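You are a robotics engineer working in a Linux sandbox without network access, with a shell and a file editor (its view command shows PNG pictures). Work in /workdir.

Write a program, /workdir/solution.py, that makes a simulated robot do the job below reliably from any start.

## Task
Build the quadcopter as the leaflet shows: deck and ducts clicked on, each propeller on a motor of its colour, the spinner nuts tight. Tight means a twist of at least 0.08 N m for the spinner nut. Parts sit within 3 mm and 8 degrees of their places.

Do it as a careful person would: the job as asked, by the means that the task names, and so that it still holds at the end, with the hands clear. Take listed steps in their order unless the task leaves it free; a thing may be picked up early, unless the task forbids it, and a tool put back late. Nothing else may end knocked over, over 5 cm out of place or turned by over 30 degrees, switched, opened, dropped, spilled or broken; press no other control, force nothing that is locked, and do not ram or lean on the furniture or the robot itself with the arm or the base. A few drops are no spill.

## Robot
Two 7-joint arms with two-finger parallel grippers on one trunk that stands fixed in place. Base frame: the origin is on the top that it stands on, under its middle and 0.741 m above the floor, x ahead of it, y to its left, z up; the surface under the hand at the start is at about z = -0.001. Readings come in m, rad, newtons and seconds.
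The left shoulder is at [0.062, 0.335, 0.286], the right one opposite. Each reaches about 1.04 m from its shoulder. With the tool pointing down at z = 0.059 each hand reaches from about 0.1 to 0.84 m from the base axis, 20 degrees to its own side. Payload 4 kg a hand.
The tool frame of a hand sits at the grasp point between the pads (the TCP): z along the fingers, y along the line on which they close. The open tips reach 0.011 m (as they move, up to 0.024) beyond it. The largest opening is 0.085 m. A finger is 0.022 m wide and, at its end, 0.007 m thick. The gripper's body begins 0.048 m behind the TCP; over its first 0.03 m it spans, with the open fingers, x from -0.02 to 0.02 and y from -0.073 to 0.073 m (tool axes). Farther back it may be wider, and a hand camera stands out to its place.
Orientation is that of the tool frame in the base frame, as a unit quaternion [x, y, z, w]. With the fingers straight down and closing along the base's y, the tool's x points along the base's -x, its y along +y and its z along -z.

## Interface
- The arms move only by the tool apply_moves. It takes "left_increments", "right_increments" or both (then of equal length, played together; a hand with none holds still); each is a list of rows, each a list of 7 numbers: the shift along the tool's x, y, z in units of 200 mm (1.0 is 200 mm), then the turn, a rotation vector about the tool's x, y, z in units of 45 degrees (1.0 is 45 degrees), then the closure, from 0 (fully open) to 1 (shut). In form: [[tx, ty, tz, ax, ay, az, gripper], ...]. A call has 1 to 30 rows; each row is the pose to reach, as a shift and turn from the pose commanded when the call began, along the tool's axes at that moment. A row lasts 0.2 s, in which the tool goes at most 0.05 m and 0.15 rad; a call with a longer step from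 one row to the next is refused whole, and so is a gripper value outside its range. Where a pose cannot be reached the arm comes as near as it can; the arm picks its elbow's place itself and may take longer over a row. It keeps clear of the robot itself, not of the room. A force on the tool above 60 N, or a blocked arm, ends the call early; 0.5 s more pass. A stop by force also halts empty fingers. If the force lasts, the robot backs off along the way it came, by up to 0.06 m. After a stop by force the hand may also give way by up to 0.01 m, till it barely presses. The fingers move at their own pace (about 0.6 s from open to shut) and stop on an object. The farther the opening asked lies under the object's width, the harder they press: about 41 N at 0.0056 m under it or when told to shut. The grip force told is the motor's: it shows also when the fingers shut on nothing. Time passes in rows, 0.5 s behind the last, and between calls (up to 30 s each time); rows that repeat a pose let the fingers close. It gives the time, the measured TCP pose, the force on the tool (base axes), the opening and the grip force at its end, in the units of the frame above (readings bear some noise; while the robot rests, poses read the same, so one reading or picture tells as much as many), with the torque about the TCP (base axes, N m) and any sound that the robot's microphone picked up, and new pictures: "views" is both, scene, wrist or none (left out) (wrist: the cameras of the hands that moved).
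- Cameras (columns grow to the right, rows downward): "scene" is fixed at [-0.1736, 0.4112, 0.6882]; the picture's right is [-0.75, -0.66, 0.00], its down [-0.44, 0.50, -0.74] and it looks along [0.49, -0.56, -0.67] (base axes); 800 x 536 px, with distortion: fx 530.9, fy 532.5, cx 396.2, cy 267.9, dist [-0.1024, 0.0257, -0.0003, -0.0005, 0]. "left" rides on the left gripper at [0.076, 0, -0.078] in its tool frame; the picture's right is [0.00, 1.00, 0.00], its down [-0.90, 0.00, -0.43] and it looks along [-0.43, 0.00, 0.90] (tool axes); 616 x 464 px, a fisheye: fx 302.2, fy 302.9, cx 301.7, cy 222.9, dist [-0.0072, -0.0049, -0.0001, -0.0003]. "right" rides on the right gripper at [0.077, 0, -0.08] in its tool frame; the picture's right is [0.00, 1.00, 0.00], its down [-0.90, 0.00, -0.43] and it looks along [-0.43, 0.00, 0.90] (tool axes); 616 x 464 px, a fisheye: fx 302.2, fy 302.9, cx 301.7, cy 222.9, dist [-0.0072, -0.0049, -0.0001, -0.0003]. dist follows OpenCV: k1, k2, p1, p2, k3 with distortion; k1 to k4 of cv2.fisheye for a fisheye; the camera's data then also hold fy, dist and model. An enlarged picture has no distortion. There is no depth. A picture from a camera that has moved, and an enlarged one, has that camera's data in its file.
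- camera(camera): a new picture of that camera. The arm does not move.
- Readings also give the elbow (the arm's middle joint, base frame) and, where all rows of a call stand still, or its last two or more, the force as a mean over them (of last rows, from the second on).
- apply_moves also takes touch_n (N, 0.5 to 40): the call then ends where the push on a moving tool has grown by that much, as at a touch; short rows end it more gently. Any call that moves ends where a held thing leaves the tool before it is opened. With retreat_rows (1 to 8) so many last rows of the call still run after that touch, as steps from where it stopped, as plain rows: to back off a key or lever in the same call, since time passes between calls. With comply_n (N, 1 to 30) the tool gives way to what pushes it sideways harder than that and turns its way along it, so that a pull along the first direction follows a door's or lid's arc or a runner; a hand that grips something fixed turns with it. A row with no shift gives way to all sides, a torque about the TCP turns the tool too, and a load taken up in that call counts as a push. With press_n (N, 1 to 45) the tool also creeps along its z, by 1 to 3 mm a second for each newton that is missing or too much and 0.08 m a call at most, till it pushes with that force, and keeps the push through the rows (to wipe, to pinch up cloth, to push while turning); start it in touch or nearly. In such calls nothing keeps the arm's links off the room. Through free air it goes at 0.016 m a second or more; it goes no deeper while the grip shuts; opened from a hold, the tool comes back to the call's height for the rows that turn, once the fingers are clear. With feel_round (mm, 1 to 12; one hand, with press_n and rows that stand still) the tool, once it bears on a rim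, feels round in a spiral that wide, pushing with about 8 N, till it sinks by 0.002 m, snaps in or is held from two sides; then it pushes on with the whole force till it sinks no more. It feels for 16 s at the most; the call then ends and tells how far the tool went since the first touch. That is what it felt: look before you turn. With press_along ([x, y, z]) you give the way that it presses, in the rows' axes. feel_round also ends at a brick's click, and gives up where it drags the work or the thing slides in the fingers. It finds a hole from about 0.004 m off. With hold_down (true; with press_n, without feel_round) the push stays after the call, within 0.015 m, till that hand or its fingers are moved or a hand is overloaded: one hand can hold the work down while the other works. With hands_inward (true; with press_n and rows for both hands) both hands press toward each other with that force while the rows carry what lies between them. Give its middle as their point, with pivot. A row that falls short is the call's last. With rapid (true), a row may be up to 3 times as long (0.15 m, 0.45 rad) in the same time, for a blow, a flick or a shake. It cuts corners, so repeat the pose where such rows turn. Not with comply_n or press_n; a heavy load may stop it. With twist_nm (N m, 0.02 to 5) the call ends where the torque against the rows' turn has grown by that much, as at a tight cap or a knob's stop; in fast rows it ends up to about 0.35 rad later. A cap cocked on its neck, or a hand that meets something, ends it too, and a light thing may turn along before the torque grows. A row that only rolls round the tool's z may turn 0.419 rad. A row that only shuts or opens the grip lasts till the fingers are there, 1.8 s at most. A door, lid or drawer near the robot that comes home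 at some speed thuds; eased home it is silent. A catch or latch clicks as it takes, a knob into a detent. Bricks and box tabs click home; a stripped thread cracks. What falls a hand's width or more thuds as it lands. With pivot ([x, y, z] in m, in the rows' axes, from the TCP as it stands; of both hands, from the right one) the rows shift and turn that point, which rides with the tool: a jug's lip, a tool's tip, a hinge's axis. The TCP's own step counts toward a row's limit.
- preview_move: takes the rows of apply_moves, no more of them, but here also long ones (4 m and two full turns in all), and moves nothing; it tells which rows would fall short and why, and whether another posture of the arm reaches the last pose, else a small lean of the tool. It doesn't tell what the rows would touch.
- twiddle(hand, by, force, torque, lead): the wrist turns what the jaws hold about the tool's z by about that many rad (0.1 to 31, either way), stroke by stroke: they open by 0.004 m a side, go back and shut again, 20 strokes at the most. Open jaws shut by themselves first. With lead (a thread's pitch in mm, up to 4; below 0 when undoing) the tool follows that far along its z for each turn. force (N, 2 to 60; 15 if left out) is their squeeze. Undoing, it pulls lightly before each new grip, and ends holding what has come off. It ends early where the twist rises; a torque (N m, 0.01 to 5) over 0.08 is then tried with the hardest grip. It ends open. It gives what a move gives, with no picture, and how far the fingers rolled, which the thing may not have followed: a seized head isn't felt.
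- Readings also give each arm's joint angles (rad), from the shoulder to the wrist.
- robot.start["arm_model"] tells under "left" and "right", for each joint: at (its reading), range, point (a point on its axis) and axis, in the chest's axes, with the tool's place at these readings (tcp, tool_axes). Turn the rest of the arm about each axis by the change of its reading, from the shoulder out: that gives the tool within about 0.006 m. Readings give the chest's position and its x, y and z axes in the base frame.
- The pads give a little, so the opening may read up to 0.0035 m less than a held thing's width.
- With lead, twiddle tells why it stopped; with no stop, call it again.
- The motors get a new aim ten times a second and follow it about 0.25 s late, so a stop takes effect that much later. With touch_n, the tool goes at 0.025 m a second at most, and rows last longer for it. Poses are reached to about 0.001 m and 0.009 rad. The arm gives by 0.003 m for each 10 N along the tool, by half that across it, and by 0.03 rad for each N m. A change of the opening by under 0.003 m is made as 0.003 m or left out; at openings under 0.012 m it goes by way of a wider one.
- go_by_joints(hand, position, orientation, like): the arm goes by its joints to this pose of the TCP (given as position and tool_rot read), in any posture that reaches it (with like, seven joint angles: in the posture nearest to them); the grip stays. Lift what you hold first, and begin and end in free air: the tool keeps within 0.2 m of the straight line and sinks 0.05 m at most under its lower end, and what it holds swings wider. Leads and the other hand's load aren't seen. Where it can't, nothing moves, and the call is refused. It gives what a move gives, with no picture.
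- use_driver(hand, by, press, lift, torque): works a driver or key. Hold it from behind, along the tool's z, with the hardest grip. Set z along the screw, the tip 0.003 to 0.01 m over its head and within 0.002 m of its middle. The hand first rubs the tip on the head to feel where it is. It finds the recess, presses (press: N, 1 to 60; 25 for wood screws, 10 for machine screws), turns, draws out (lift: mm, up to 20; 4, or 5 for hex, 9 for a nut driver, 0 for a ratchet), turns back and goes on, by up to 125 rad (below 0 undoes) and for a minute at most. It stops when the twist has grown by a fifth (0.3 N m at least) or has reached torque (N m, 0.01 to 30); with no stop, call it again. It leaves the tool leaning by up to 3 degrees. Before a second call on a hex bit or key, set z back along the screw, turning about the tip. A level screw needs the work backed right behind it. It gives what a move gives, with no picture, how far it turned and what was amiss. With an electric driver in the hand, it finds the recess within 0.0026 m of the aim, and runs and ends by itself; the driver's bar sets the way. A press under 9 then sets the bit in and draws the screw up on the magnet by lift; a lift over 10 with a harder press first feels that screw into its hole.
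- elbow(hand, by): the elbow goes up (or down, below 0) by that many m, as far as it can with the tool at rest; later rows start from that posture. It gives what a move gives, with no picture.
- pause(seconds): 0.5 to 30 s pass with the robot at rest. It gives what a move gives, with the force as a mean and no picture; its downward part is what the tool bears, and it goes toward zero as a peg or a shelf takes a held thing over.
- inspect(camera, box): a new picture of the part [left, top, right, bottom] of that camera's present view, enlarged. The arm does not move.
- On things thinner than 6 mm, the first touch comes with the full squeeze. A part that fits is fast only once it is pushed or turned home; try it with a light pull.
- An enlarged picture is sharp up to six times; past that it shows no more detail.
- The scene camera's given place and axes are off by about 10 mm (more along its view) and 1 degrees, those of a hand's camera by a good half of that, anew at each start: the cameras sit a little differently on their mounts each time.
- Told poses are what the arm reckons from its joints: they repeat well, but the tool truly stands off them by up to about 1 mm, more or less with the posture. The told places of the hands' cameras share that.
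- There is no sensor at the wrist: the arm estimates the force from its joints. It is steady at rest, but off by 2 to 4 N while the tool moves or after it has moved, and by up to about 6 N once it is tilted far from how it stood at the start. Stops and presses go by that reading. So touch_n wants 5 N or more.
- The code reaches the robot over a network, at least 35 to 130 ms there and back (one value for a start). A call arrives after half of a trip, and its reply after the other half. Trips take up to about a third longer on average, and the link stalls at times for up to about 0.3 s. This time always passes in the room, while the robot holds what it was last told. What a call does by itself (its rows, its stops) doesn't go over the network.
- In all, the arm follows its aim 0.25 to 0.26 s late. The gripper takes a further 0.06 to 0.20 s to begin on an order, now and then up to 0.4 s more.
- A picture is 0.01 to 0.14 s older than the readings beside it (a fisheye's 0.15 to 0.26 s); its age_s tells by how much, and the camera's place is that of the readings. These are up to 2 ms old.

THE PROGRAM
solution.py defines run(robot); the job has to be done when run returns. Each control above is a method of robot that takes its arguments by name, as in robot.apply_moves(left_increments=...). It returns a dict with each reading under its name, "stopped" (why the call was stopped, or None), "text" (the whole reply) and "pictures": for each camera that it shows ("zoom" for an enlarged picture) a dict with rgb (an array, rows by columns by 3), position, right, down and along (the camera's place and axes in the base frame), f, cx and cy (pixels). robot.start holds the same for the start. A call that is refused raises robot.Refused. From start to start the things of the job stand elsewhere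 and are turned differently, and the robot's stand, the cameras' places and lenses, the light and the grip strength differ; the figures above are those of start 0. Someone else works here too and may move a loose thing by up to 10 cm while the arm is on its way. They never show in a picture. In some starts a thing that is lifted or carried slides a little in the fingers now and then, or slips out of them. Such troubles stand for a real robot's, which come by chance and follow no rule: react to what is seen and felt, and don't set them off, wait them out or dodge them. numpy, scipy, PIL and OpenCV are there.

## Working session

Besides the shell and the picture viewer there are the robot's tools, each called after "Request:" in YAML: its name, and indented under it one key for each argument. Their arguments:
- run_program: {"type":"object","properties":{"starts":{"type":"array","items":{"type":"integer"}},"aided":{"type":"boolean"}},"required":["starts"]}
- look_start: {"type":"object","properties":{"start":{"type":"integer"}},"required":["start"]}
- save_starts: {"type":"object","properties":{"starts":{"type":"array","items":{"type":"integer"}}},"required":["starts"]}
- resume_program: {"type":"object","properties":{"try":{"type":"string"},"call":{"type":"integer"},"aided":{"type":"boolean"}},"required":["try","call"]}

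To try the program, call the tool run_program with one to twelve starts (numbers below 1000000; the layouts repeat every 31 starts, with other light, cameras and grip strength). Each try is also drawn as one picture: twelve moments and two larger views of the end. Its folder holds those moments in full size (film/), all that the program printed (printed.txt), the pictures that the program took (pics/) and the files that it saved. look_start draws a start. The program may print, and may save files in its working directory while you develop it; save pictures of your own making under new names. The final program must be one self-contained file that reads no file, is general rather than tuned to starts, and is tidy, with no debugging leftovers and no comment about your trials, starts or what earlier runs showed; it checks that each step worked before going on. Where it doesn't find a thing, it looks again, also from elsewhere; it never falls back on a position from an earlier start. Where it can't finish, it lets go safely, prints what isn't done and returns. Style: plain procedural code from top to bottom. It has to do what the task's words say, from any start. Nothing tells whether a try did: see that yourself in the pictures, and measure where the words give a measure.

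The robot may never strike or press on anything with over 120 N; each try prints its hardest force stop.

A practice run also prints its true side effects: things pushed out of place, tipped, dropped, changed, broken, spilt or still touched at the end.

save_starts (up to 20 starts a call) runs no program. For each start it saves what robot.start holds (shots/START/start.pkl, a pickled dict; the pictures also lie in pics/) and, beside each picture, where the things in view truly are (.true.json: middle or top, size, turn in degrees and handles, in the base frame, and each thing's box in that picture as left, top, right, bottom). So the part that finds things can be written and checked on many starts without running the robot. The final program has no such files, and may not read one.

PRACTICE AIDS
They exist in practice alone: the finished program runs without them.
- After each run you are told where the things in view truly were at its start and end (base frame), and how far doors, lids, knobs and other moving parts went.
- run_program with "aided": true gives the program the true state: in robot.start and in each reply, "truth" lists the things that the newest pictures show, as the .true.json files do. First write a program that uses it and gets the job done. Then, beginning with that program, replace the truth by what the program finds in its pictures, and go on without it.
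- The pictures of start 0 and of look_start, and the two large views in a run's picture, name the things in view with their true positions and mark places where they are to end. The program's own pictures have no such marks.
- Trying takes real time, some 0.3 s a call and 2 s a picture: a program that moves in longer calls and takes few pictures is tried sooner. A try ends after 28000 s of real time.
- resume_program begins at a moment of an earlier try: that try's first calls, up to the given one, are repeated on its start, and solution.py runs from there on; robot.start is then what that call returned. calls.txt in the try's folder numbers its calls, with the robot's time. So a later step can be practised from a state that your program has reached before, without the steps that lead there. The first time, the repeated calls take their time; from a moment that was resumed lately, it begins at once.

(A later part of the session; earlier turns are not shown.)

```bash
cd /workdir && cat src/g_survey.py
```

```text
# ---------------------------------------------------------------- mapping the table

def grown(mask, margin):
    """A mask of the map widened by so many mm, or narrowed if they are below zero."""
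    if margin < 0:
        return ~grown(~mask, -margin)
    return cv2.distanceTransform((~mask).astype(np.uint8), cv2.DIST_L2, 5) <= margin / CELL + 0.01


def without_specks(mask, least):
    _, labels, stats, _ = cv2.connectedComponentsWithStats(mask.astype(np.uint8))
    return mask & (stats[labels, cv2.CC_STAT_AREA] >= least)


def unhidden(hand, camera, points, joints):
    """Which points a hand's camera sees past its fingers, the mast and the arms, whose postures are given."""
    eye, pixels = camera["pose"][:3, 3], project(camera, points)
    seen = in_picture(camera, pixels, 3) & (np.linalg.norm(pixels - [camera["cx"], camera["cy"]], axis=1) < camera["f"])
    seen[seen] = ~hidden(points[seen], eye, [*camera["bodies"], world["fixtures"][0]])
    for arm in HANDS:
        centres, radii = arm_balls(arm, joints[arm], 85)
        large = radii > (40 if arm == hand else 8)
        offsets = centres[0, large] - eye
        along = unit(points[seen] - eye) @ offsets.T
        seen[seen] = ~((along > 0) & ((offsets ** 2).sum(1) - along ** 2 < (radii[large] + 3) ** 2)).any(1)
    return seen


def chart(view):
    """Lays a wide picture out on the map: which cells it shows, and which of them are bare wood."""
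    arm = world["arms"][view["hand"]]
    view.update(pose=view["told"] @ arm["error"], table=arm["table"], doubt=0 if arm["calibrated"] else 12)
    cells, eye = CELLS + arm["table"] * Z, view["pose"][:3, 3]
    distance = np.linalg.norm(cells - eye, axis=2)
    seen = distance < min(1.6 * eye[2], 570)
    seen[seen] = unhidden(view["hand"], view, cells[seen], view["joints"])
    light = view["rgb"].max(2)
    even = np.abs(np.log((light + 12.0) / (cv2.medianBlur(light, 11) + 12.0))) < 0.3
    strange = without_specks(~((colour_mask(view, "wood") > 0) & even), 16)
    view.update(pixels=project(view, cells).astype(np.float32), seen=seen, explained=view.get("explained", False) & seen,
                weight=(grown(seen, -12 - view["doubt"]) * (400 / distance) ** 6).astype(np.float32))
    view["bare"] = seen & (sample(cv2.blur(strange.astype(np.float32), (3, 3)), view["pixels"]) < 0.2)


def shadow_of(view, model, pose):
    """The cells that a body covers in a wide picture."""
    eye, mask = view["pose"][:3, 3], np.zeros(CELLS.shape[:2], np.uint8)
    ring = np.array([(np.cos(a), np.sin(a), 0) for a in (np.arange(16) + 0.5) * PI / 8])
    for at, hx, hy, corner, z0, z1, _ in model["solids"]:
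        rim = np.sign(ring) * [hx, hy, 0] + corner * ring
        rays = apply(pose @ inverse(at), np.vstack([rim + z0 * Z, rim + z1 * Z])) - eye
        if rays[:, 2].max() < -20:
            cells = (eye + rays * (view["table"] - eye[2]) / rays[:, 2:] - CELLS[0, 0]) / CELL
            cv2.fillConvexPoly(mask, cv2.convexHull(np.round(cells[:, 1::-1]).astype(np.int32)), 1)
    return mask > 0


def covered_cells(view):
    """The cells that the known parts cover in a wide picture."""
    mask = np.zeros_like(view["seen"])
    for thing in things_of(None, "loose", "seated"):
        mask |= shadow_of(view, KINDS[thing["kind"]]["model"], thing["pose"])
    return mask


def room_axes(rim):
    """The directions of the walls, from the cells where the bare top ends."""
    def sharpness(yaw):
        counts = [np.histogram(values, 800, (-1200, 1200))[0] for values in (rim @ turn(Z * yaw)[:3, :2]).T]
        return (ndimage.gaussian_filter1d(np.array(counts, float), 1.5) ** 2).sum()

    return turn(Z * max(np.arange(-25, 25, 0.25) * DEG, key=sharpness))[:3, :3]


def extremes(pick, lanes, values, mask, default):
    """For each lane of the map, the least or greatest value among its cells in the mask."""
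    result = np.full(lanes.max() + 1, float(default))
    pick.at(result, lanes[mask], values[mask])
    return result


def draw_map():
    """Works out the walls, the leaflets and the clutter from all wide pictures; what was not seen counts as taken."""
    views, footprints = world["views"], np.zeros(CELLS.shape[:2], bool)
    doubt = max(view["doubt"] for view in views)
    for view in views:
        known = [covered_cells(view)] + [shadow_of(view, model, pose) for model, pose in world["fixtures"][1:]]
        view["explained"] |= grown(np.any(known, axis=0), 12 + view["doubt"]) & view["seen"]
    for thing in things_of(None, "loose", "seated"):
        footprints |= shadow_of({"pose": shift(0, 0, 1e5), "table": 0}, KINDS[thing["kind"]]["model"], thing["pose"])
    seen, bare = (np.any([view[key] for view in views], axis=0) for key in ("seen", "bare"))
    safe = sum(view["weight"] * (grown(view["bare"] | view["explained"], -6 - view["doubt"]) - 0.5) for view in views) > 0
    top = ndimage.binary_fill_holes(without_specks(grown(grown(bare | footprints, -8), 8), 1200))
    axes = room_axes(CELLS[top & grown(seen & ~top, CELL)])
    depth, side = np.moveaxis(CELLS @ axes[:, :2], 2, 0)
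    rows, columns = (np.round((values - values.min()) / CELL).astype(int) for values in (depth, side))
    front, back = np.sort(depth[top])[[25, -25]]
    right = np.percentile(extremes(np.minimum, rows, side, top, 1e4)[np.unique(rows[top])], 25)
    right = min(right, shoulder_of("right") @ axes[:, 1] - 100)
    farthest = ndimage.grey_closing(extremes(np.maximum, columns, depth, top, front), 31)
    first_gap = extremes(np.minimum, columns, depth, ~top & (depth > back - LEAFLET), 1e4)
    open_top = depth < ndimage.grey_closing(np.minimum(first_gap, back), 15)[columns]
    safe |= (depth > back - LEAFLET) & grown(bare | np.any([view["explained"] for view in views], axis=0), -6)
    stand = distance_to(*world["fixtures"][0], CELLS.reshape(-1, 3)).reshape(seen.shape) < 22
    clutter = grown(open_top & (depth > front) & (side > right), -20 - doubt) & ~safe & ~stand
    clutter &= grown(seen, -32) | (CELLS[..., 0] > 150)
    clutter &= grown(without_specks(clutter, 70), 80)
    leaflets = ~open_top & (side > right + 70) & (depth < back - 45)
    if world["slot"] is not None:
        leaflets = (leaflets | ndimage.shift(leaflets, SLIDE / CELL * axes[:2, 1], order=0)) & (side > world["slot"])
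    world["room"] = {"axes": axes, "front": front, "right": right, "back": back,
                     "inside": (depth > front) & (depth < farthest[columns]) & (side > right),
                     "leaflets": ndimage.distance_transform_edt(~leaflets, (0.87 * CELL, CELL)),
                     "clutter": CELL * ndimage.distance_transform_edt(~clutter)}


# ---------------------------------------------------------------- finding the parts

def candidates(view, name):
    """The places where a wide picture shows something of such a part's size and colour, the nearest first.

    An upright nut mirrors the wood and shows only as a speck, which counts where it has wood all round.
    """
    facts, eye, known = KINDS[name], view["pose"][:3, 3], grown(covered_cells(view), 4)
    unknown = grown(view["seen"], -8) & world["room"]["inside"] & ~known & ~world["foreign"]
    coloured, wood = (np.any([sample(colour_mask(view, colour), view["pixels"]) > 127 for colour in colours], axis=0)
                      for colours in (facts["colours"], ["wood"]))
    level, spots = apply(facts["rests"][0], facts["height"] / 2 * Z)[2], []
    for mask, smoothing in ((~view["bare"], CELL), (coloured, 0 if facts["model"]["mirror"] else CELL)):
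        solid = grown(grown(ndimage.binary_fill_holes(mask & unknown), -smoothing), smoothing)
        count, labels, stats, centres = cv2.connectedComponentsWithStats(solid.astype(np.uint8))
        for k in range(1, count):
            spot, area = CELLS[0, 0] + np.r_[CELL * centres[k, ::-1], view["table"]], stats[k, cv2.CC_STAT_AREA] * CELL ** 2
            spot += (eye - spot) * level / (eye - spot)[2]
            if facts["area"][0] < area < facts["area"][1] and all(np.linalg.norm(spot - other) > 12 for other in spots):
                patch = labels == k
                ring = grown(patch, 14) & ~grown(patch, 4)
                apart = view["bare"][ring].mean() > 0.4 and area > 150 or (wood | known)[ring].mean() > 0.9
                if apart and coloured[patch].mean() > 0.1:
                    spots.append(spot)
    return sorted(spots, key=lambda spot: np.linalg.norm(spot - eye))


def askew_rests(facts):
    """The ways in which a part may lie against or on top of others."""
    ways = [turn(Z * yaw)[:3, 0] for yaw in np.arange(0, 2 * PI / facts["symmetry"], PI / 4)]
    tilts = [HERE] + [turn(way * tilt * DEG) for way in ways for tilt in (18, 36)]
    return [shift(0, 0, z) @ lying(facts, rest @ tilt) for rest in facts["rests"] if abs(rest[2, 2]) > 0.9 and rest[2, 3] != PEG
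            for tilt in tilts for z in (0, 14, 30)]


def recognise(view, thing, spot, reach=8, askew=False):
    """Tells from an enlarged picture whether the part lies at a spot, and if so notes its pose."""
    name, arm = thing["kind"], world["arms"][view["hand"]]
    facts, model, eye = KINDS[name], model_of(name), view["pose"][:3, 3]
    step, starts, others = np.clip(facts["radius"] / 16, 1.2, 4), [], neighbours(thing, spot)
    tumbled = arm["calibrated"] and (name == "nut" or any(twin["dropped"] for twin in things_of(name)))
    rests = askew_rests(facts) if askew else facts["rests"] if tumbled else facts["rests"][:1]
    for group in np.array_split(rests, min(len(rests), 8)):
        guesses = []
        for rest in group:
            middle = apply(rest, facts["height"] / 2 * Z)
            centre = spot + (eye - spot) * (arm["table"] + middle[2] - spot[2]) / (eye - spot)[2]
            period = 2 * PI / (facts["symmetry"] if abs(rest[2, 2]) > 0.99 else 1)
            guesses += [shift(*centre) @ turn(Z * yaw) @ shift(*-middle) @ rest for yaw in np.arange(0, period, 1.8 * step / facts["radius"])]
        starts += search(model, guesses, view, 0.2 * facts["radius"] + reach, step, others=() if askew else others,
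                         taken=[twin["pose"][:3, 3] for twin in things_of(name, "loose", "seated")])
    spread = (8, 8, 8, 12, 12, 8) if askew else (4, 4, 0.2, 0.1, 0.1, 8) if arm["calibrated"] else (8, 8, 6, 0.7, 0.7, 8)
    found = best_fit(model, starts, [view], spread, others=others, reaches=(step + 1,) * (1 + 2 * askew) + (1.5, 0.9, 0.55, 0.35))
    expected = any(twin["pose"] is not None and np.linalg.norm(middle_of(twin) - spot) < 10 for twin in things_of(name, "lost"))
    if not agrees(found, 0.55 + (0.5 if expected else 1.2) / facts["radius"]) or found["colours"] < 0.35 + 0.2 * askew:
        return False
    if any(np.linalg.norm(middle_of(twin) - middle_of(thing, found["pose"])) < 12 for twin in things_of(name, "loose", "seated")):
        return False
    thing.update(state="loose", view=view, faint=found["edges"] < 0.62 + 2.8 / facts["radius"] and np.linalg.norm(eye - spot) > 280)
    move_thing(thing, found["pose"])
    return True


def still_there(hand, thing, reach):
    """Measures a loose part. If it is not as it was noted, looks whether it has rolled or tipped over close by."""
    if sight(hand, thing, reach):
        return True
    thing["state"] = "lost"
    recognise(close_up(hand, middle_of(thing), 1.2 * KINDS[thing["kind"]]["radius"] + 30), thing, middle_of(thing), 25)
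    return False


def envelope(name):
    model, size = new_model(), KINDS[name]["radius"] + 3
    add_solid(model, HERE, 2 * size, 2 * size, size, -3, KINDS[name]["height"] + 3)
    return finished(model)


def wide_view(hand):
    picture = world["robot"].camera(camera=hand)["pictures"][hand]
    balance(hand, picture)
    view = view_of(hand, picture)
    view["joints"] = {arm: joints_of(arm) for arm in HANDS}
    view["bodies"] += [(envelope(thing["kind"]), thing["pose"]) for thing in things_of(None, "held")]
    chart(view)
    world["views"].append(view)
    del world["views"][20:-16]
    return view


def take_stock(hand):
    """Takes a wide picture, adds it to the map and looks in it for the parts that are missing."""
    view = wide_view(hand)
    draw_map()
    for name in KINDS:
        for spot in candidates(view, name)[:8] if things_of(name, "lost") else ():
            known = on_map(covered_cells(view).astype(float), spot[None])[0] > 0.5
            if things_of(name, "lost") and not known:
                recognise(close_up(hand, spot, 1.2 * KINDS[name]["radius"] + 8), things_of(name, "lost")[0], spot)
    draw_map()


def look_at(spot, distance, twist=0.0):
    """Points a hand's camera at a spot on the table and takes stock from there; twist varies the side it looks from.

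    Returns the hand that looked, if any.
    """
    loaded = [hand for hand in HANDS if world["arms"][hand]["load"]]
    around = spot + np.array([(x, y, 0) for x in (-70, 0, 70) for y in (-70, 0, 70)])
    stands = []
    for hand, yaw, tilt in itertools.product(loaded or HANDS, range(-135, 136, 45), (0, 15, -15, 30, -30, 42, -42)):
        bearing = np.arctan2(*(spot - shoulder_of(hand))[1::-1])
        cost = abs(tilt) / 15 + abs(yaw * DEG - twist) / 2 + 1.5 * world["arms"][hand]["parked"]
        cost -= 3 * world["arms"][hand]["calibrated"]
        stands.append((cost, hand, shift(*spot) @ pointing(bearing + yaw * DEG, tilt * DEG) @ shift(0, 0, -distance)))
    tries = 0
    for _, hand, stand in sorted(stands, key=lambda entry: entry[0]):
        joints = {hand: clear_posture(hand, [stand], 85, world["arms"][hand]["load"], berth=20 if world["arms"][hand]["calibrated"] else 35),
                  other_hand(hand): world["arms"][other_hand(hand)]["home"]}
        if joints[hand] is None or unhidden(hand, {**camera_at(hand, stand), "bodies": []}, around, joints).mean() < 0.5:
            continue
        if park(other_hand(hand)) and travel(hand, stand):
            if not loaded:
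                set_opening(hand, 85.5)
            take_stock(hand)
            return hand
        tries += 1
        if tries == 3:
            break
    return None


def place_of(thing):
    return np.r_[middle_of(thing)[:2], world["table"]]


def confirm():
    """Takes a closer look at the parts that were recognised only faintly, from afar."""
    for thing in things_of(None) * 3 if any(arm["calibrated"] for arm in world["arms"].values()) else ():
        if thing["faint"] and thing["state"] == "loose":
            place, thing["state"] = place_of(thing), "lost"
            if not (look_at(place, 130) or look_at(place, 220)):
                thing["state"] = "loose"
            for twin in things_of(thing["kind"], "loose"):
                twin["faint"] &= np.linalg.norm(place_of(twin) - place) > 10


def sweep(twist, whole):
    """Looks over the table from the wall on the right leftward: all of it, or only till nothing is missing."""
    visited = []
    confirm()
    while whole or things_of(None, "lost"):
        room = world["room"]
        depths = room["front"] + 150, max(room["back"] - LEAFLET, room["front"] + 480)
        spots = [room["axes"] @ [depth, room["right"] + 110 + 220 * k, world["table"]] for k in range(4) for depth in depths[::(-1) ** k]]
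        spots = [spot for spot in spots if all(np.linalg.norm(spot - before) > 110 for before in visited)]
        if not spots:
            break
        visited.append(spots[0])
        look_at(spots[0], 310, twist)
        confirm()


def look_round(thing):
    """Looks for a part round the place where it was, from several sides; one that has fallen may lie askew."""
    name = thing["kind"]
    for distance in (230, 310, 150):
        hand = thing["state"] == "lost" and thing["pose"] is not None and look_at(place_of(thing), distance, world["dice"].uniform(-2.3, 2.3))
        if hand and thing["state"] == "lost" and name == "frame":
            recognise(close_up(hand, middle_of(thing), 210), thing, middle_of(thing), 95)
        elif hand and thing["state"] == "lost" and thing["dropped"] and name != "nut" and distance < 300:
            spot = place_of(thing) + 20 * Z
            recognise(close_up(hand, spot, KINDS[name]["radius"] + 65), thing, spot, 50, askew=True)
            thing["faint"] = False


def find_lost():
    """Looks for the parts that are not where they were: first round there, then all over the table."""
    for thing in things_of(None, "lost"):
        look_round(thing)
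    sweep(world["dice"].uniform(-2.3, 2.3), False)


def reconsider(hand):
    """Reads a camera's earlier pictures again, once its mount is known."""
    for thing in things_of(None, "loose"):
        view = thing["view"]
        if view["hand"] == hand:
            middle = apply(inverse(view["pose"]), middle_of(thing))
            view["pose"], thing["state"] = view["told"] @ world["arms"][hand]["error"], "lost"
            recognise(view, thing, apply(view["pose"], middle))
    for view in world["views"]:
        chart(view)
    draw_map()


def add_holder():
    """Notes the wooden board with pegs that the propellers come on."""
    pegs = np.array([thing["pose"][:3, 3] for name in ("orange", "green") for thing in things_of(name, "loose")
                     if thing["pose"][2, 3] > world["table"] + 8])
    if len(pegs) > 1:
        along = np.linalg.svd(pegs - pegs.mean(0))[2][0]
        pose = shift(*pegs.mean(0)[:2], world["table"]) @ turn(Z * np.arctan2(along[1], along[0]))
        model = new_model()
        add_solid(model, HERE, 2 * np.abs(apply(inverse(pose), pegs)[:, 0]).max() + 42, 88, 0, 0, 8)
        for x, y, _ in apply(inverse(pose), pegs):
            add_solid(model, shift(x, y), 6, 6, 3, 8, 28)
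        world["fixtures"].append((finished(model), pose))


def survey():
    """Maps the table, beginning high over its middle, finds the parts and calibrates the cameras on a duct."""
    for hand in HANDS:
        balance(hand, world["robot"].start["pictures"][hand])
        glide(hand, shift(0, 0, max(0, 320 - tool_pose(hand)[2, 3])) @ tool_pose(hand))
    park("left")
    for yaw in (60, 0, -70):
        if travel("right", shift(*shoulder_of("right")[:2]) @ shift(260, 270, 610) @ pointing(yaw * DEG, 22 * DEG) @ shift(0, 0, 310)):
            wide_view("right")
    if not world["views"]:
        return
    draw_map()
    sweep(0.0, True)
    for hand in ("right", "left") * 2:
        ducts = things_of("duct", "loose")
        places = np.array([middle_of(duct) for duct in ducts]).reshape(-1, 3)
        reach = np.linalg.norm((places - shoulder_of(hand))[:, :2], axis=1)
        for k in np.argsort(0.3 * np.abs(reach - 430) - np.minimum(room_distance(places), 220)):
            if not world["arms"][hand]["calibrated"] and calibrate(hand, ducts[k]):
                reconsider(hand)
        sweep(1.2, False)
    add_holder()
    draw_map()
    if not things_of(None, "lost"):
        leftmost = max(middle_of(thing)[1] for thing in things_of(None))
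        world["foreign"] = grown(world["room"]["clutter"] == 0, 8) | (CELLS[..., 1] > max(leftmost, 200) + 250)
```

```bash
cd /workdir && cat src/h_plan.py src/i_work.py
```

```text
# ---------------------------------------------------------------- choosing a grasp

def tips_on(grip, approach, floors):
    """Where the finger tips go, in the part's axes, so that the pads cover most of the faces; and how much they cover.

    A floor is a direction and the level along it that both corners of the tips have to stay above.
    """
    across, upward, edge = np.cross(grip["axis"], grip["up"]), grip["up"], np.cross(grip["axis"], approach)
    ticks, shares = np.arange(-16, 16.1, 0.4), np.linspace(-0.8, 0.8, 5)
    tips = (grip["centre"] + ticks[:, None, None] * across + ticks[:, None] * upward).reshape(-1, 3)
    for up, level in floors:
        tips = tips[tips @ up - 11 * abs(edge @ up) >= level - 0.05]
    if not len(tips):
        return None, 0.0
    spots = grip["centre"] + (shares[:, None, None] * grip["span"][0] * across + shares[:, None] * grip["span"][1] * upward).reshape(-1, 3)
    depth, aside = (tips[:, None] - spots) @ approach, np.abs((tips[:, None] - spots) @ edge)
    cover = np.clip(np.minimum(depth, 11 - aside) / 2 + 0.25, 0, 1).mean(1)
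    best = np.argmax(cover - 0.01 * np.abs((tips - grip["centre"]) @ edge) + 0.002 * np.minimum(depth.min(1), 3))
    return tips[best], cover[best]


def holds(thing, source, target, seating):
    """The ways to hold a part that is to go from one pose to another, as the tool's poses in the part's axes."""
    name, room, shyness = thing["kind"], world["room"], 1 + min(len(thing["failures"]), 4)
    facts, found = KINDS[name], []
    bounds = (Z, world["table"] + 1.2), (room["axes"][:, 1], room["right"] + shyness), (-room["axes"][:, 0], shyness - room["back"])
    for grip, angle in itertools.product(facts["grips"], range(-180, 180, 10)):
        approach = turn(grip["axis"] * angle * DEG)[:3, :3] @ -grip["up"]
        leans = [angle_between(approach, -pose[2, :3]) / DEG for pose in (source, target)]
        even = abs(source[2, :3] @ grip["axis"]) < 0.6 and abs(target[2, :3] @ grip["axis"]) < 0.2
        if not even or leans[0] > 72 or leans[1] > (facts["slant"] if seating else 70) + 2:
            continue
        if grip["slack"] and (seating or min(source[2, 2], target[2, 2]) < 0.99):
            continue
        if approach[2] > 0.01 if grip["ledge"] else grip["floor"] is None and (seating or approach[2] < 0):
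            continue
        floors = [(way @ source[:3, :3], level - way @ source[:3, 3] + abs(way @ source[:3, :3] @ grip["axis"]) * (grip["width"] / 2 + 11))
                  for way, level in bounds]
        if not seating:
            floors.append((target[2, :3], world["table"] + (1.2 if leans[1] < 5 else -4.5) - target[2, 3]))
        if seating or grip["ledge"]:
            floors.append((Z, grip["floor"]))
        if name == "frame" and things_of("battery", "seated"):
            floors.append((Z, 7 + leans[0]))
        tips, cover = tips_on(grip, approach, floors)
        for side in (-1, 1) if cover > 0.3 else ():
            tool = shift(*tips - tip_reach(grip["width"]) * approach)
            tool[:3, :3] = np.array([np.cross(side * grip["axis"], approach), side * grip["axis"], approach]).T
            under = sum(max(0.0, -pose[2, :3] @ tool[:3, 0] - 0.55) for pose in (source, target))
            cost = sum(leans) / 20 + 6 * (1 - cover) + 10 * under + 0.12 * (grip["width"] - facts["grips"][0]["width"])
            centres, radii = balls_on_tool([source @ tool, target @ tool], grip["width"])
            if (centres[..., 2] - radii)[:, radii > 8].min() > world["table"] + 1:
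                found.append({"tool": tool, "width": grip["width"], "slack": grip["slack"], "cost": cost + 3 * grip["slack"] ** 0.3})
    return sorted(found, key=lambda hold: hold["cost"])


def stations(grasp):
    """The poses that a hand passes at a grasp: just short of it, drawn back from it, and lifted."""
    return [shift(0, 0, 2) @ grasp, grasp @ shift(0, 0, -45), shift(0, 0, 22) @ grasp]


def strain(hand, thing, pose, hold, opening):
    """How awkward it is to have the open hand round a part at a pose, and to come there; None if it cannot be done."""
    poses = stations(pose @ hold["tool"])
    joints = clear_posture(hand, poses, opening, ignore=[thing])
    if joints is None or hand_room(hand, [poses[0] @ shift(0, 0, -back) for back in range(3, 40, 3)], opening, ignore=[thing]).min() < 0:
        return None
    return np.abs(joints) @ [0, 0, 2, 0, 0.5, 0, 0.3] + 1.5 * max(0.0, abs(joints[3] - 1.6) - 0.6) + 5 * max(0.0, 0.4 - abs(joints[5]))


def ways_to_pick(thing, target, seating):
    """Every hand and hold with which a part can be picked up so as to end turned like the target, the best first."""
    source = at_rest(thing["kind"], thing["pose"], world["table"])
    source, ways = thing["pose"] if source is None else source, []
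    for hold, hand in itertools.product(holds(thing, source, target, seating), HANDS):
        for play in (16, 8) if world["arms"][hand]["calibrated"] and not (hold["slack"] and len(ways) > 9) else ():
            opening = min(85, hold["width"] + hold["slack"] + play)
            cost = strain(hand, thing, source, hold, opening)
            if cost is not None:
                failures = sum(tried == hand and gap(tool, hold["tool"])[1] < 0.1 for tried, tool in thing["failures"])
                cost += hold["cost"] + 0.5 * world["arms"][hand]["parked"] + 4 / play + failures
                ways.append({**hold, "hand": hand, "opening": opening, "cost": cost})
                break
    return sorted(ways, key=lambda way: way["cost"])


def plan_seating(thing, seat):
    """The best way to take a part straight to its seat on the frame, or None."""
    frame, count, plans = things_of("frame")[0], KINDS[thing["kind"]]["symmetry"], []
    for way in ways_to_pick(thing, frame["pose"] @ seat, True):
        if plans and way["cost"] > min(plan["cost"] for plan in plans):
            break
        for k in range(count):
            target = seat @ turn(Z * 2 * PI * k / count)
            cost = strain(way["hand"], thing, frame["pose"] @ target, way, way["width"] + 8)
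            if cost is not None:
                outward = (target @ way["tool"])[:2, 0] @ seat[:2, 3] / 100
                plans.append({**way, "target": target, "cost": way["cost"] + cost + 0.7 + outward})
    return min(plans, key=lambda plan: plan["cost"], default=None)


def fixed_distance(points):
    """The distance to everything that stays where it is."""
    return np.min([room_distance(points)] + [distance_to(model, pose, points) for model, pose in world["fixtures"]], axis=0)


def reaches_of(points):
    return np.array([np.linalg.norm((points - shoulder_of(hand))[:, :2], axis=1) for hand in HANDS])


def ease_of(points):
    """For each hand, how far the points lie within the ring where it works with ease."""
    idle = np.array([[not world["arms"][hand]["calibrated"]] for hand in HANDS])
    return np.minimum(reaches_of(points) - 278, 700 - reaches_of(points)) - 1000 * idle


def motors_at(pose):
    return apply(pose, [(x, y, 0) for x, y, _ in MOTORS])


def in_the_way(name, pose, finger_room=24):
    """The loose parts that lie where such a part is to go; a nut also needs room for the fingers."""
    found = []
    for thing in things_of(None, "loose"):
        points = apply(thing["pose"], KINDS[thing["kind"]]["model"]["edges"][::3, :3]) * [1, 1, 0] + (pose[2, 3] + 10) * Z
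        room = np.linalg.norm((points - pose[:3, 3])[:, :2], axis=1).min() - KINDS[name]["radius"]
        if name == "frame" and room < 60:
            room = distance_to(model_of(name), pose, points + 2 * Z).min() - 8
        if thing["kind"] != "frame" and room < (finger_room if thing["kind"] == "nut" and name in ("frame", "duct") else 3):
            found.append(thing)
    return found


def building_sites(away):
    """Poses of the frame in which a hand can work and turn over every seat; first those about so far from where it is."""
    here = things_of("frame")[0]["pose"]
    poses = [here] + [shift(x, y, world["table"]) @ turn(Z * (yaw_of(here) + k * PI / 8))
                      for x in range(220, 520, 20) for y in range(-700, 200, 20) for k in range(-4, 4)]
    seats = np.vstack([np.vstack([motors_at(pose), pose[:3, 3]]) for pose in poses])
    spare = np.min([ease_of(seats).max(0), reaches_of(seats).min(0) - 180, fixed_distance(seats + 8 * Z) - 44,
                    fixed_distance(seats + 138 * Z) - 112], axis=0).reshape(-1, 5).min(1)
    least = min(6, spare.max() - 10)
    if not away and spare[0] > least - (14 if things_of(None, "seated") else 6):
        return [here]
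    poses = sorted((pose for pose, room in zip(poses, spare) if room > least), key=lambda pose: abs(gap(pose, here)[0] - away))[:400]
    return sorted(poses, key=lambda pose: len(in_the_way("frame", pose)) + abs(gap(pose, here)[0] - away) / 150 + gap(pose, here)[1])


def free_spots(thing, hands):
    """Bare places on the table, in reach of the hands, with room for a part and the fingers; the handiest first."""
    spots = np.array([(x, y, world["table"]) for x in range(100, 660, 15) for y in range(-760, 420, 15)], float)
    room = np.minimum(fixed_distance(spots + 8 * Z), spots @ world["room"]["axes"][:, 0] - world["room"]["front"] - 60)
    for other in things_of(None, "loose", "lost"):
        if other is not thing and other["pose"] is not None:
            room = np.minimum(room, distance_to(KINDS[other["kind"]]["model"], other["pose"], spots + 10 * Z))
    for place, radius in [(motor, 68) for motor in motors_at(world["site"])] + world["taken"]:
        room = np.minimum(room, np.linalg.norm(spots - place, axis=1) - radius)
    room -= KINDS[thing["kind"]]["radius"]
    ease = ease_of(spots) - 5
    merit = np.minimum(room, 45) + 0.2 * np.clip(ease, -40, 100).sum(0) + 0.2 * np.minimum(fixed_distance(spots + 110 * Z), 130)
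    chosen = []
    for k in np.argsort(0.04 * np.linalg.norm(spots - middle_of(thing), axis=1) - merit):
        reached = any(ease[HANDS.index(hand), k] > 0 for hand in hands)
        if room[k] > 10 and reached and all(np.linalg.norm(spots[k] - spot) > 55 for spot in chosen):
            chosen.append(spots[k])
    return chosen[:16]


def plan_setting(thing, ways, targets):
    """The ways to set a part down on the table at any of the targets, the best first."""
    costs = [(way, target, strain(way["hand"], thing, shift(0, 0, 2.5) @ target, way, min(85, way["width"] + way["slack"] + 12)))
             for way in ways for target in targets]
    plans = [{**way, "target": target, "cost": way["cost"] + cost} for way, target, cost in costs if cost is not None]
    return sorted(plans, key=lambda plan: plan["cost"])


def plan_shift(thing, rest, suits, ways=None):
    """A way to set a part down at a bare place, lying as rest says, in a pose for which suits is true; or None."""
    ways = ways or ways_to_pick(thing, shift(0, 0, world["table"]) @ rest, False)
    for some in filter(None, (ways[:4], ways[4:14])):
        for spot in free_spots(thing, {way["hand"] for way in some}):
            targets = [shift(*spot) @ turn(Z * (yaw_of(thing["pose"] @ inverse(rest)) + k * PI / 6)) @ rest for k in range(12)]
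            for plan in plan_setting(thing, some, [target for target in targets if max(gap(target, thing["pose"]) / np.array([20, 0.3])) > 1])[:4]:
                before, thing["pose"] = thing["pose"], plan["target"]
                good, thing["pose"] = suits(thing), before
                if good:
                    return plan
    return None


def next_rests(thing):
    """The ways to set a part down that bring it nearer to upright; a flat one on its back is leant so that it falls over."""
    facts = KINDS[thing["kind"]]
    if thing["pose"][2, 2] > -0.6:
        return [HERE]
    if facts["height"] > 0.8 * facts["radius"]:
        return [rest for rest in facts["rests"] if abs(rest[2, 2]) < 0.1]
    return [lying(facts, turn(way * tilt * DEG)) for tilt in (50, 60) for way in (X, -X, Y, -Y)]


def can_stand_up(thing):
    return any(ways_to_pick(thing, shift(0, 0, world["table"]) @ rest, False) for rest in next_rests(thing))


def plan_handier(thing, suits):
    """A way to stand a part upright where suits is true, or else to lay it down where it can be stood up."""
    alike = [rest for rest in KINDS[thing["kind"]]["rests"] if rest[2, 2] < 0.9 and rest[2, :3] @ thing["pose"][2, :3] > 0.6]
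    plans = (plan_shift(thing, rest, suits if rest is HERE else can_stand_up) for rest in next_rests(thing) + alike * (thing["moves"] < 6))
    return next(filter(None, plans), None)


# ---------------------------------------------------------------- handling

def holding(hand):
    """Whether the fingers still stand on the part that they took."""
    arm = world["arms"][hand]
    return 86.5 - 85.5 * arm["closure"] < opening_of(hand) < arm["width"] + 2.2 and reading(hand, "grasp_force") > 8


def let_go(hand, state, play=10.0, back=45.0):
    """Opens the fingers and draws them back; state is what has become of the part."""
    arm = world["arms"][hand]
    thing, held = arm["load"]
    move_thing(thing, tool_pose(hand) @ held)
    thing.update(state=state, dropped=thing["dropped"] or state == "lost")
    arm["load"] = None
    set_opening(hand, min(85.5, arm["width"] + play))
    if back:
        glide(hand, tool_pose(hand) @ shift(0, 0, -back), step=6)


def pick(thing, plan):
    """Takes a part up as planned; False if it has moved or did not come along."""
    hand, hold, planned = plan["hand"], plan["tool"], thing["pose"]
    arm = world["arms"][hand]
    thing["failures"].append((hand, hold))
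    if not park(other_hand(hand)):
        return False
    set_opening(hand, plan["opening"])
    if not travel(hand, planned @ hold @ shift(0, 0, -45), *stations(planned @ hold)):
        return False
    for reach in (12, 3):
        if not still_there(hand, thing, reach):
            return False
        grasp = thing["pose"] @ hold
        if not (can_glide(hand, stations(grasp)[0], [thing]) and arrive(hand, grasp @ shift(0, 0, -22))):
            return False
    glide(hand, grasp, step=2.0, touch_n=7)
    if gap(tool_pose(hand), grasp)[0] > 2:
        glide(hand, grasp @ shift(0, 0, -45), step=6)
        return False
    set_opening(hand, KINDS[thing["kind"]]["grips"][0]["width"] - 12)
    thing.update(state="held", source=thing["pose"])
    arm.update(load=(thing, shift(*(inverse(tool_pose(hand)) @ grasp)[:3, 3] * [1, 0, 1]) @ inverse(hold)), aslant=plan["slack"] > 0,
               width=plan["width"] + np.clip(opening_of(hand) + 1 - plan["width"], 0, plan["slack"]))
    if not holding(hand):
        let_go(hand, "loose", plan["opening"] - plan["width"])
        return False
    glide(hand, shift(0, 0, 45 if can_glide(hand, shift(0, 0, 45) @ grasp) else 22) @ grasp, step=4)
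    if not holding(hand):
        let_go(hand, "lost", back=0)
        return False
    thing["failures"].clear()
    return True


def set_down(hand, target):
    """Sets the held part down on the table; False if it cannot get there or the place is taken."""
    arm = world["arms"][hand]
    target = shift(0, 0, arm["table"] - world["table"]) @ target
    tool = target @ inverse(arm["load"][1])
    world["taken"].append((target[:3, 3], 30))
    if not travel(hand, shift(0, 0, 36) @ tool, *stations(tool)) or not holding(hand):
        return False
    if not arm["aslant"]:
        sight_load(hand)
    tool = target @ inverse(arm["load"][1])
    corners = apply(tool, [(x, 0, tip_reach(arm["width"])) for x in (-11, 11)])
    tool = shift(0, 0, max(0.3, arm["table"] + 0.7 - corners[:, 2].min())) @ tool
    if not can_glide(hand, shift(0, 0, 6) @ tool):
        return False
    glide(hand, shift(0, 0, 32) @ tool, step=6)
    if not glide(hand, shift(0, 0, 6) @ tool, step=4, touch_n=8)["stopped"]:
        glide(hand, tool, step=1.2, touch_n=7)
    if gap(tool_pose(hand), tool)[0] > 5 or not holding(hand):
        glide(hand, shift(0, 0, 45) @ tool, step=6)
        return False
    thing = arm["load"][0]
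    world["taken"].pop()
    let_go(hand, "loose", 14)
    move_thing(thing, target)
    return still_there(hand, thing, 8)


def slide_leaflet():
    """Pushes the leaflet a little way from the wall with the shut fingers, to make room for a hand beside it."""
    hand, axes = "right", world["room"]["axes"]
    depth, side = (CELLS[world["room"]["leaflets"] == 0] @ axes)[:, :2].T
    edge = np.sort(side)[10]
    corner = shift(*axes @ [np.sort(depth[side < edge + 40])[5], edge, world["table"]]) @ turn(Z * yaw_of(axes))
    for tilt, yaw in itertools.product((60, 40), (0, -20, 20)):
        start, end = (corner @ shift(70, aside, 136) @ pointing(yaw * DEG, tilt * DEG) @ shift(0, 0, -7) for aside in (-24, SLIDE - 13.5))
        poses = [start @ shift(0, 0, -40), start, end @ shift(0, 0, -40)]
        if clear_posture(hand, poses, 0) is not None and park(other_hand(hand)):
            set_opening(hand, 0)
            if travel(hand, *poses, end) and arrive(hand, start, 4):
                glide(hand, end, step=2, touch_n=8)
                world["slot"] = edge + SLIDE - gap(tool_pose(hand), end)[0] - 2
                glide(hand, shift(*-8 * axes[:, 1]) @ tool_pose(hand))
                glide(hand, tool_pose(hand) @ shift(0, 0, -40), step=8)
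                take_stock(hand)
                return True
    return False


def height_over(hand, seat):
    """How far the held part is above its seat."""
    return (inverse(things_of("frame")[0]["pose"] @ seat) @ tool_pose(hand) @ world["arms"][hand]["load"][1])[2, 3]


def sight_frame(hand, reach):
    frame = things_of("frame")[0]
    if frame["state"] != "lost" and not sight(hand, frame, reach):
        frame["state"] = "lost"
    return frame["state"] != "lost"


def keep_to_frame(hand):
    """Measures the frame; if it has been moved, finds it and takes the hand back to where it stood over it."""
    frame, opening = things_of("frame")[0], opening_of(hand)
    stand = inverse(frame["pose"]) @ tool_pose(hand)
    for _ in range(3):
        if gap(frame["pose"] @ stand, tool_pose(hand))[0] < 4 and sight_frame(hand, 8):
            return True
        look_round(frame)
        if frame["state"] != "lost" and park(other_hand(hand)):
            set_opening(hand, opening)
            travel(hand, frame["pose"] @ stand)
    return False


def insert(hand, seat):
    """Brings the held part over its seat, lines it up by sight and lowers it; False if it does not go in."""
    arm, frame = world["arms"][hand], things_of("frame")[0]
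    lead, hover = KINDS[arm["load"][0]["kind"]]["lead"], max(45, OVERHEAD - seat[2, 3])

    def aim(height):
        return frame["pose"] @ shift(0, 0, height) @ seat @ inverse(arm["load"][1])

    def line_up(reach):
        return (holding(hand) and sight_load(hand) and sight_frame(hand, reach)
                and can_glide(hand, aim(6)) and arrive(hand, aim(lead + 2 + reach / 3)))

    if frame["state"] == "lost" or not travel(hand, aim(hover), *stations(aim(0))):
        return False
    top, world["snapped"] = tool_pose(hand)[2, 3], False
    if line_up(10) and line_up(3):
        send(hand, [aim(height) for height in np.arange(lead + 2, -1.1, -1.0)], touch_n=12)
        for force in (12, 20, 0):
            if not sight_frame(hand, 3):
                break
            sight_load(hand)
            if height_over(hand, seat) < 2.4:
                return True
            if force and holding(hand):
                send(hand, [arm["aim"]] * 2, press_n=force, feel_round=force / 6, press_along=(-arm["aim"][2, :3]).tolist())
    glide(hand, shift(0, 0, top - tool_pose(hand)[2, 3]) @ tool_pose(hand), step=4)
    return False


def press_home(name, seat):
    """Presses with the finger tips on a part that lies on its seat, harder and harder, till it snaps in.

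    Returns the hand that stands over the seat afterwards, if any.
    """
    frame, (opening, level, forces) = things_of("frame")[0], KINDS[name]["press"]
    stands = [(hand, seat @ shift(0, 0, level + tip_reach(opening) + 6) @ pointing(k * PI / 2)) for hand in HANDS for k in range(4)]
    stands.sort(key=lambda entry: gap(frame["pose"] @ entry[1], tool_pose(entry[0]))[1] + 4 * world["arms"][entry[0]]["parked"])
    for hand, stand in stands:
        poses = [shift(0, 0, z) @ frame["pose"] @ stand for z in (40, 3)]
        if world["arms"][hand]["calibrated"] and clear_posture(hand, poses, opening) is not None and park(other_hand(hand)):
            set_opening(hand, opening)
            if not (travel(hand, *poses) and keep_to_frame(hand) and arrive(hand, frame["pose"] @ stand)):
                return None
            glide(hand, frame["pose"] @ shift(0, 0, -8.5) @ stand, step=1.5, touch_n=7)
            for force in forces:
                if not world["snapped"]:
                    send(hand, [world["arms"][hand]["aim"]] * 6, press_n=force)
            for height in (6, 20, 45):
                glide(hand, frame["pose"] @ shift(0, 0, height) @ stand, step=8)
            return hand
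    return None


def tighten(hand):
    """Screws the nut between the fingers down till the twist has risen to half as much again as is asked."""
    arm, reply = world["arms"][hand], {"stopped": None}
    for _ in range(5):
        if not reply["stopped"]:
            reply = note(world["robot"].twiddle(hand=hand, by=14, lead=1.0, torque=0.12))
    arm["closure"] = 1 - (arm["width"] + 10) / 85.5
    track_aim(hand)
    return "torque asked" in (reply["stopped"] or "")
```

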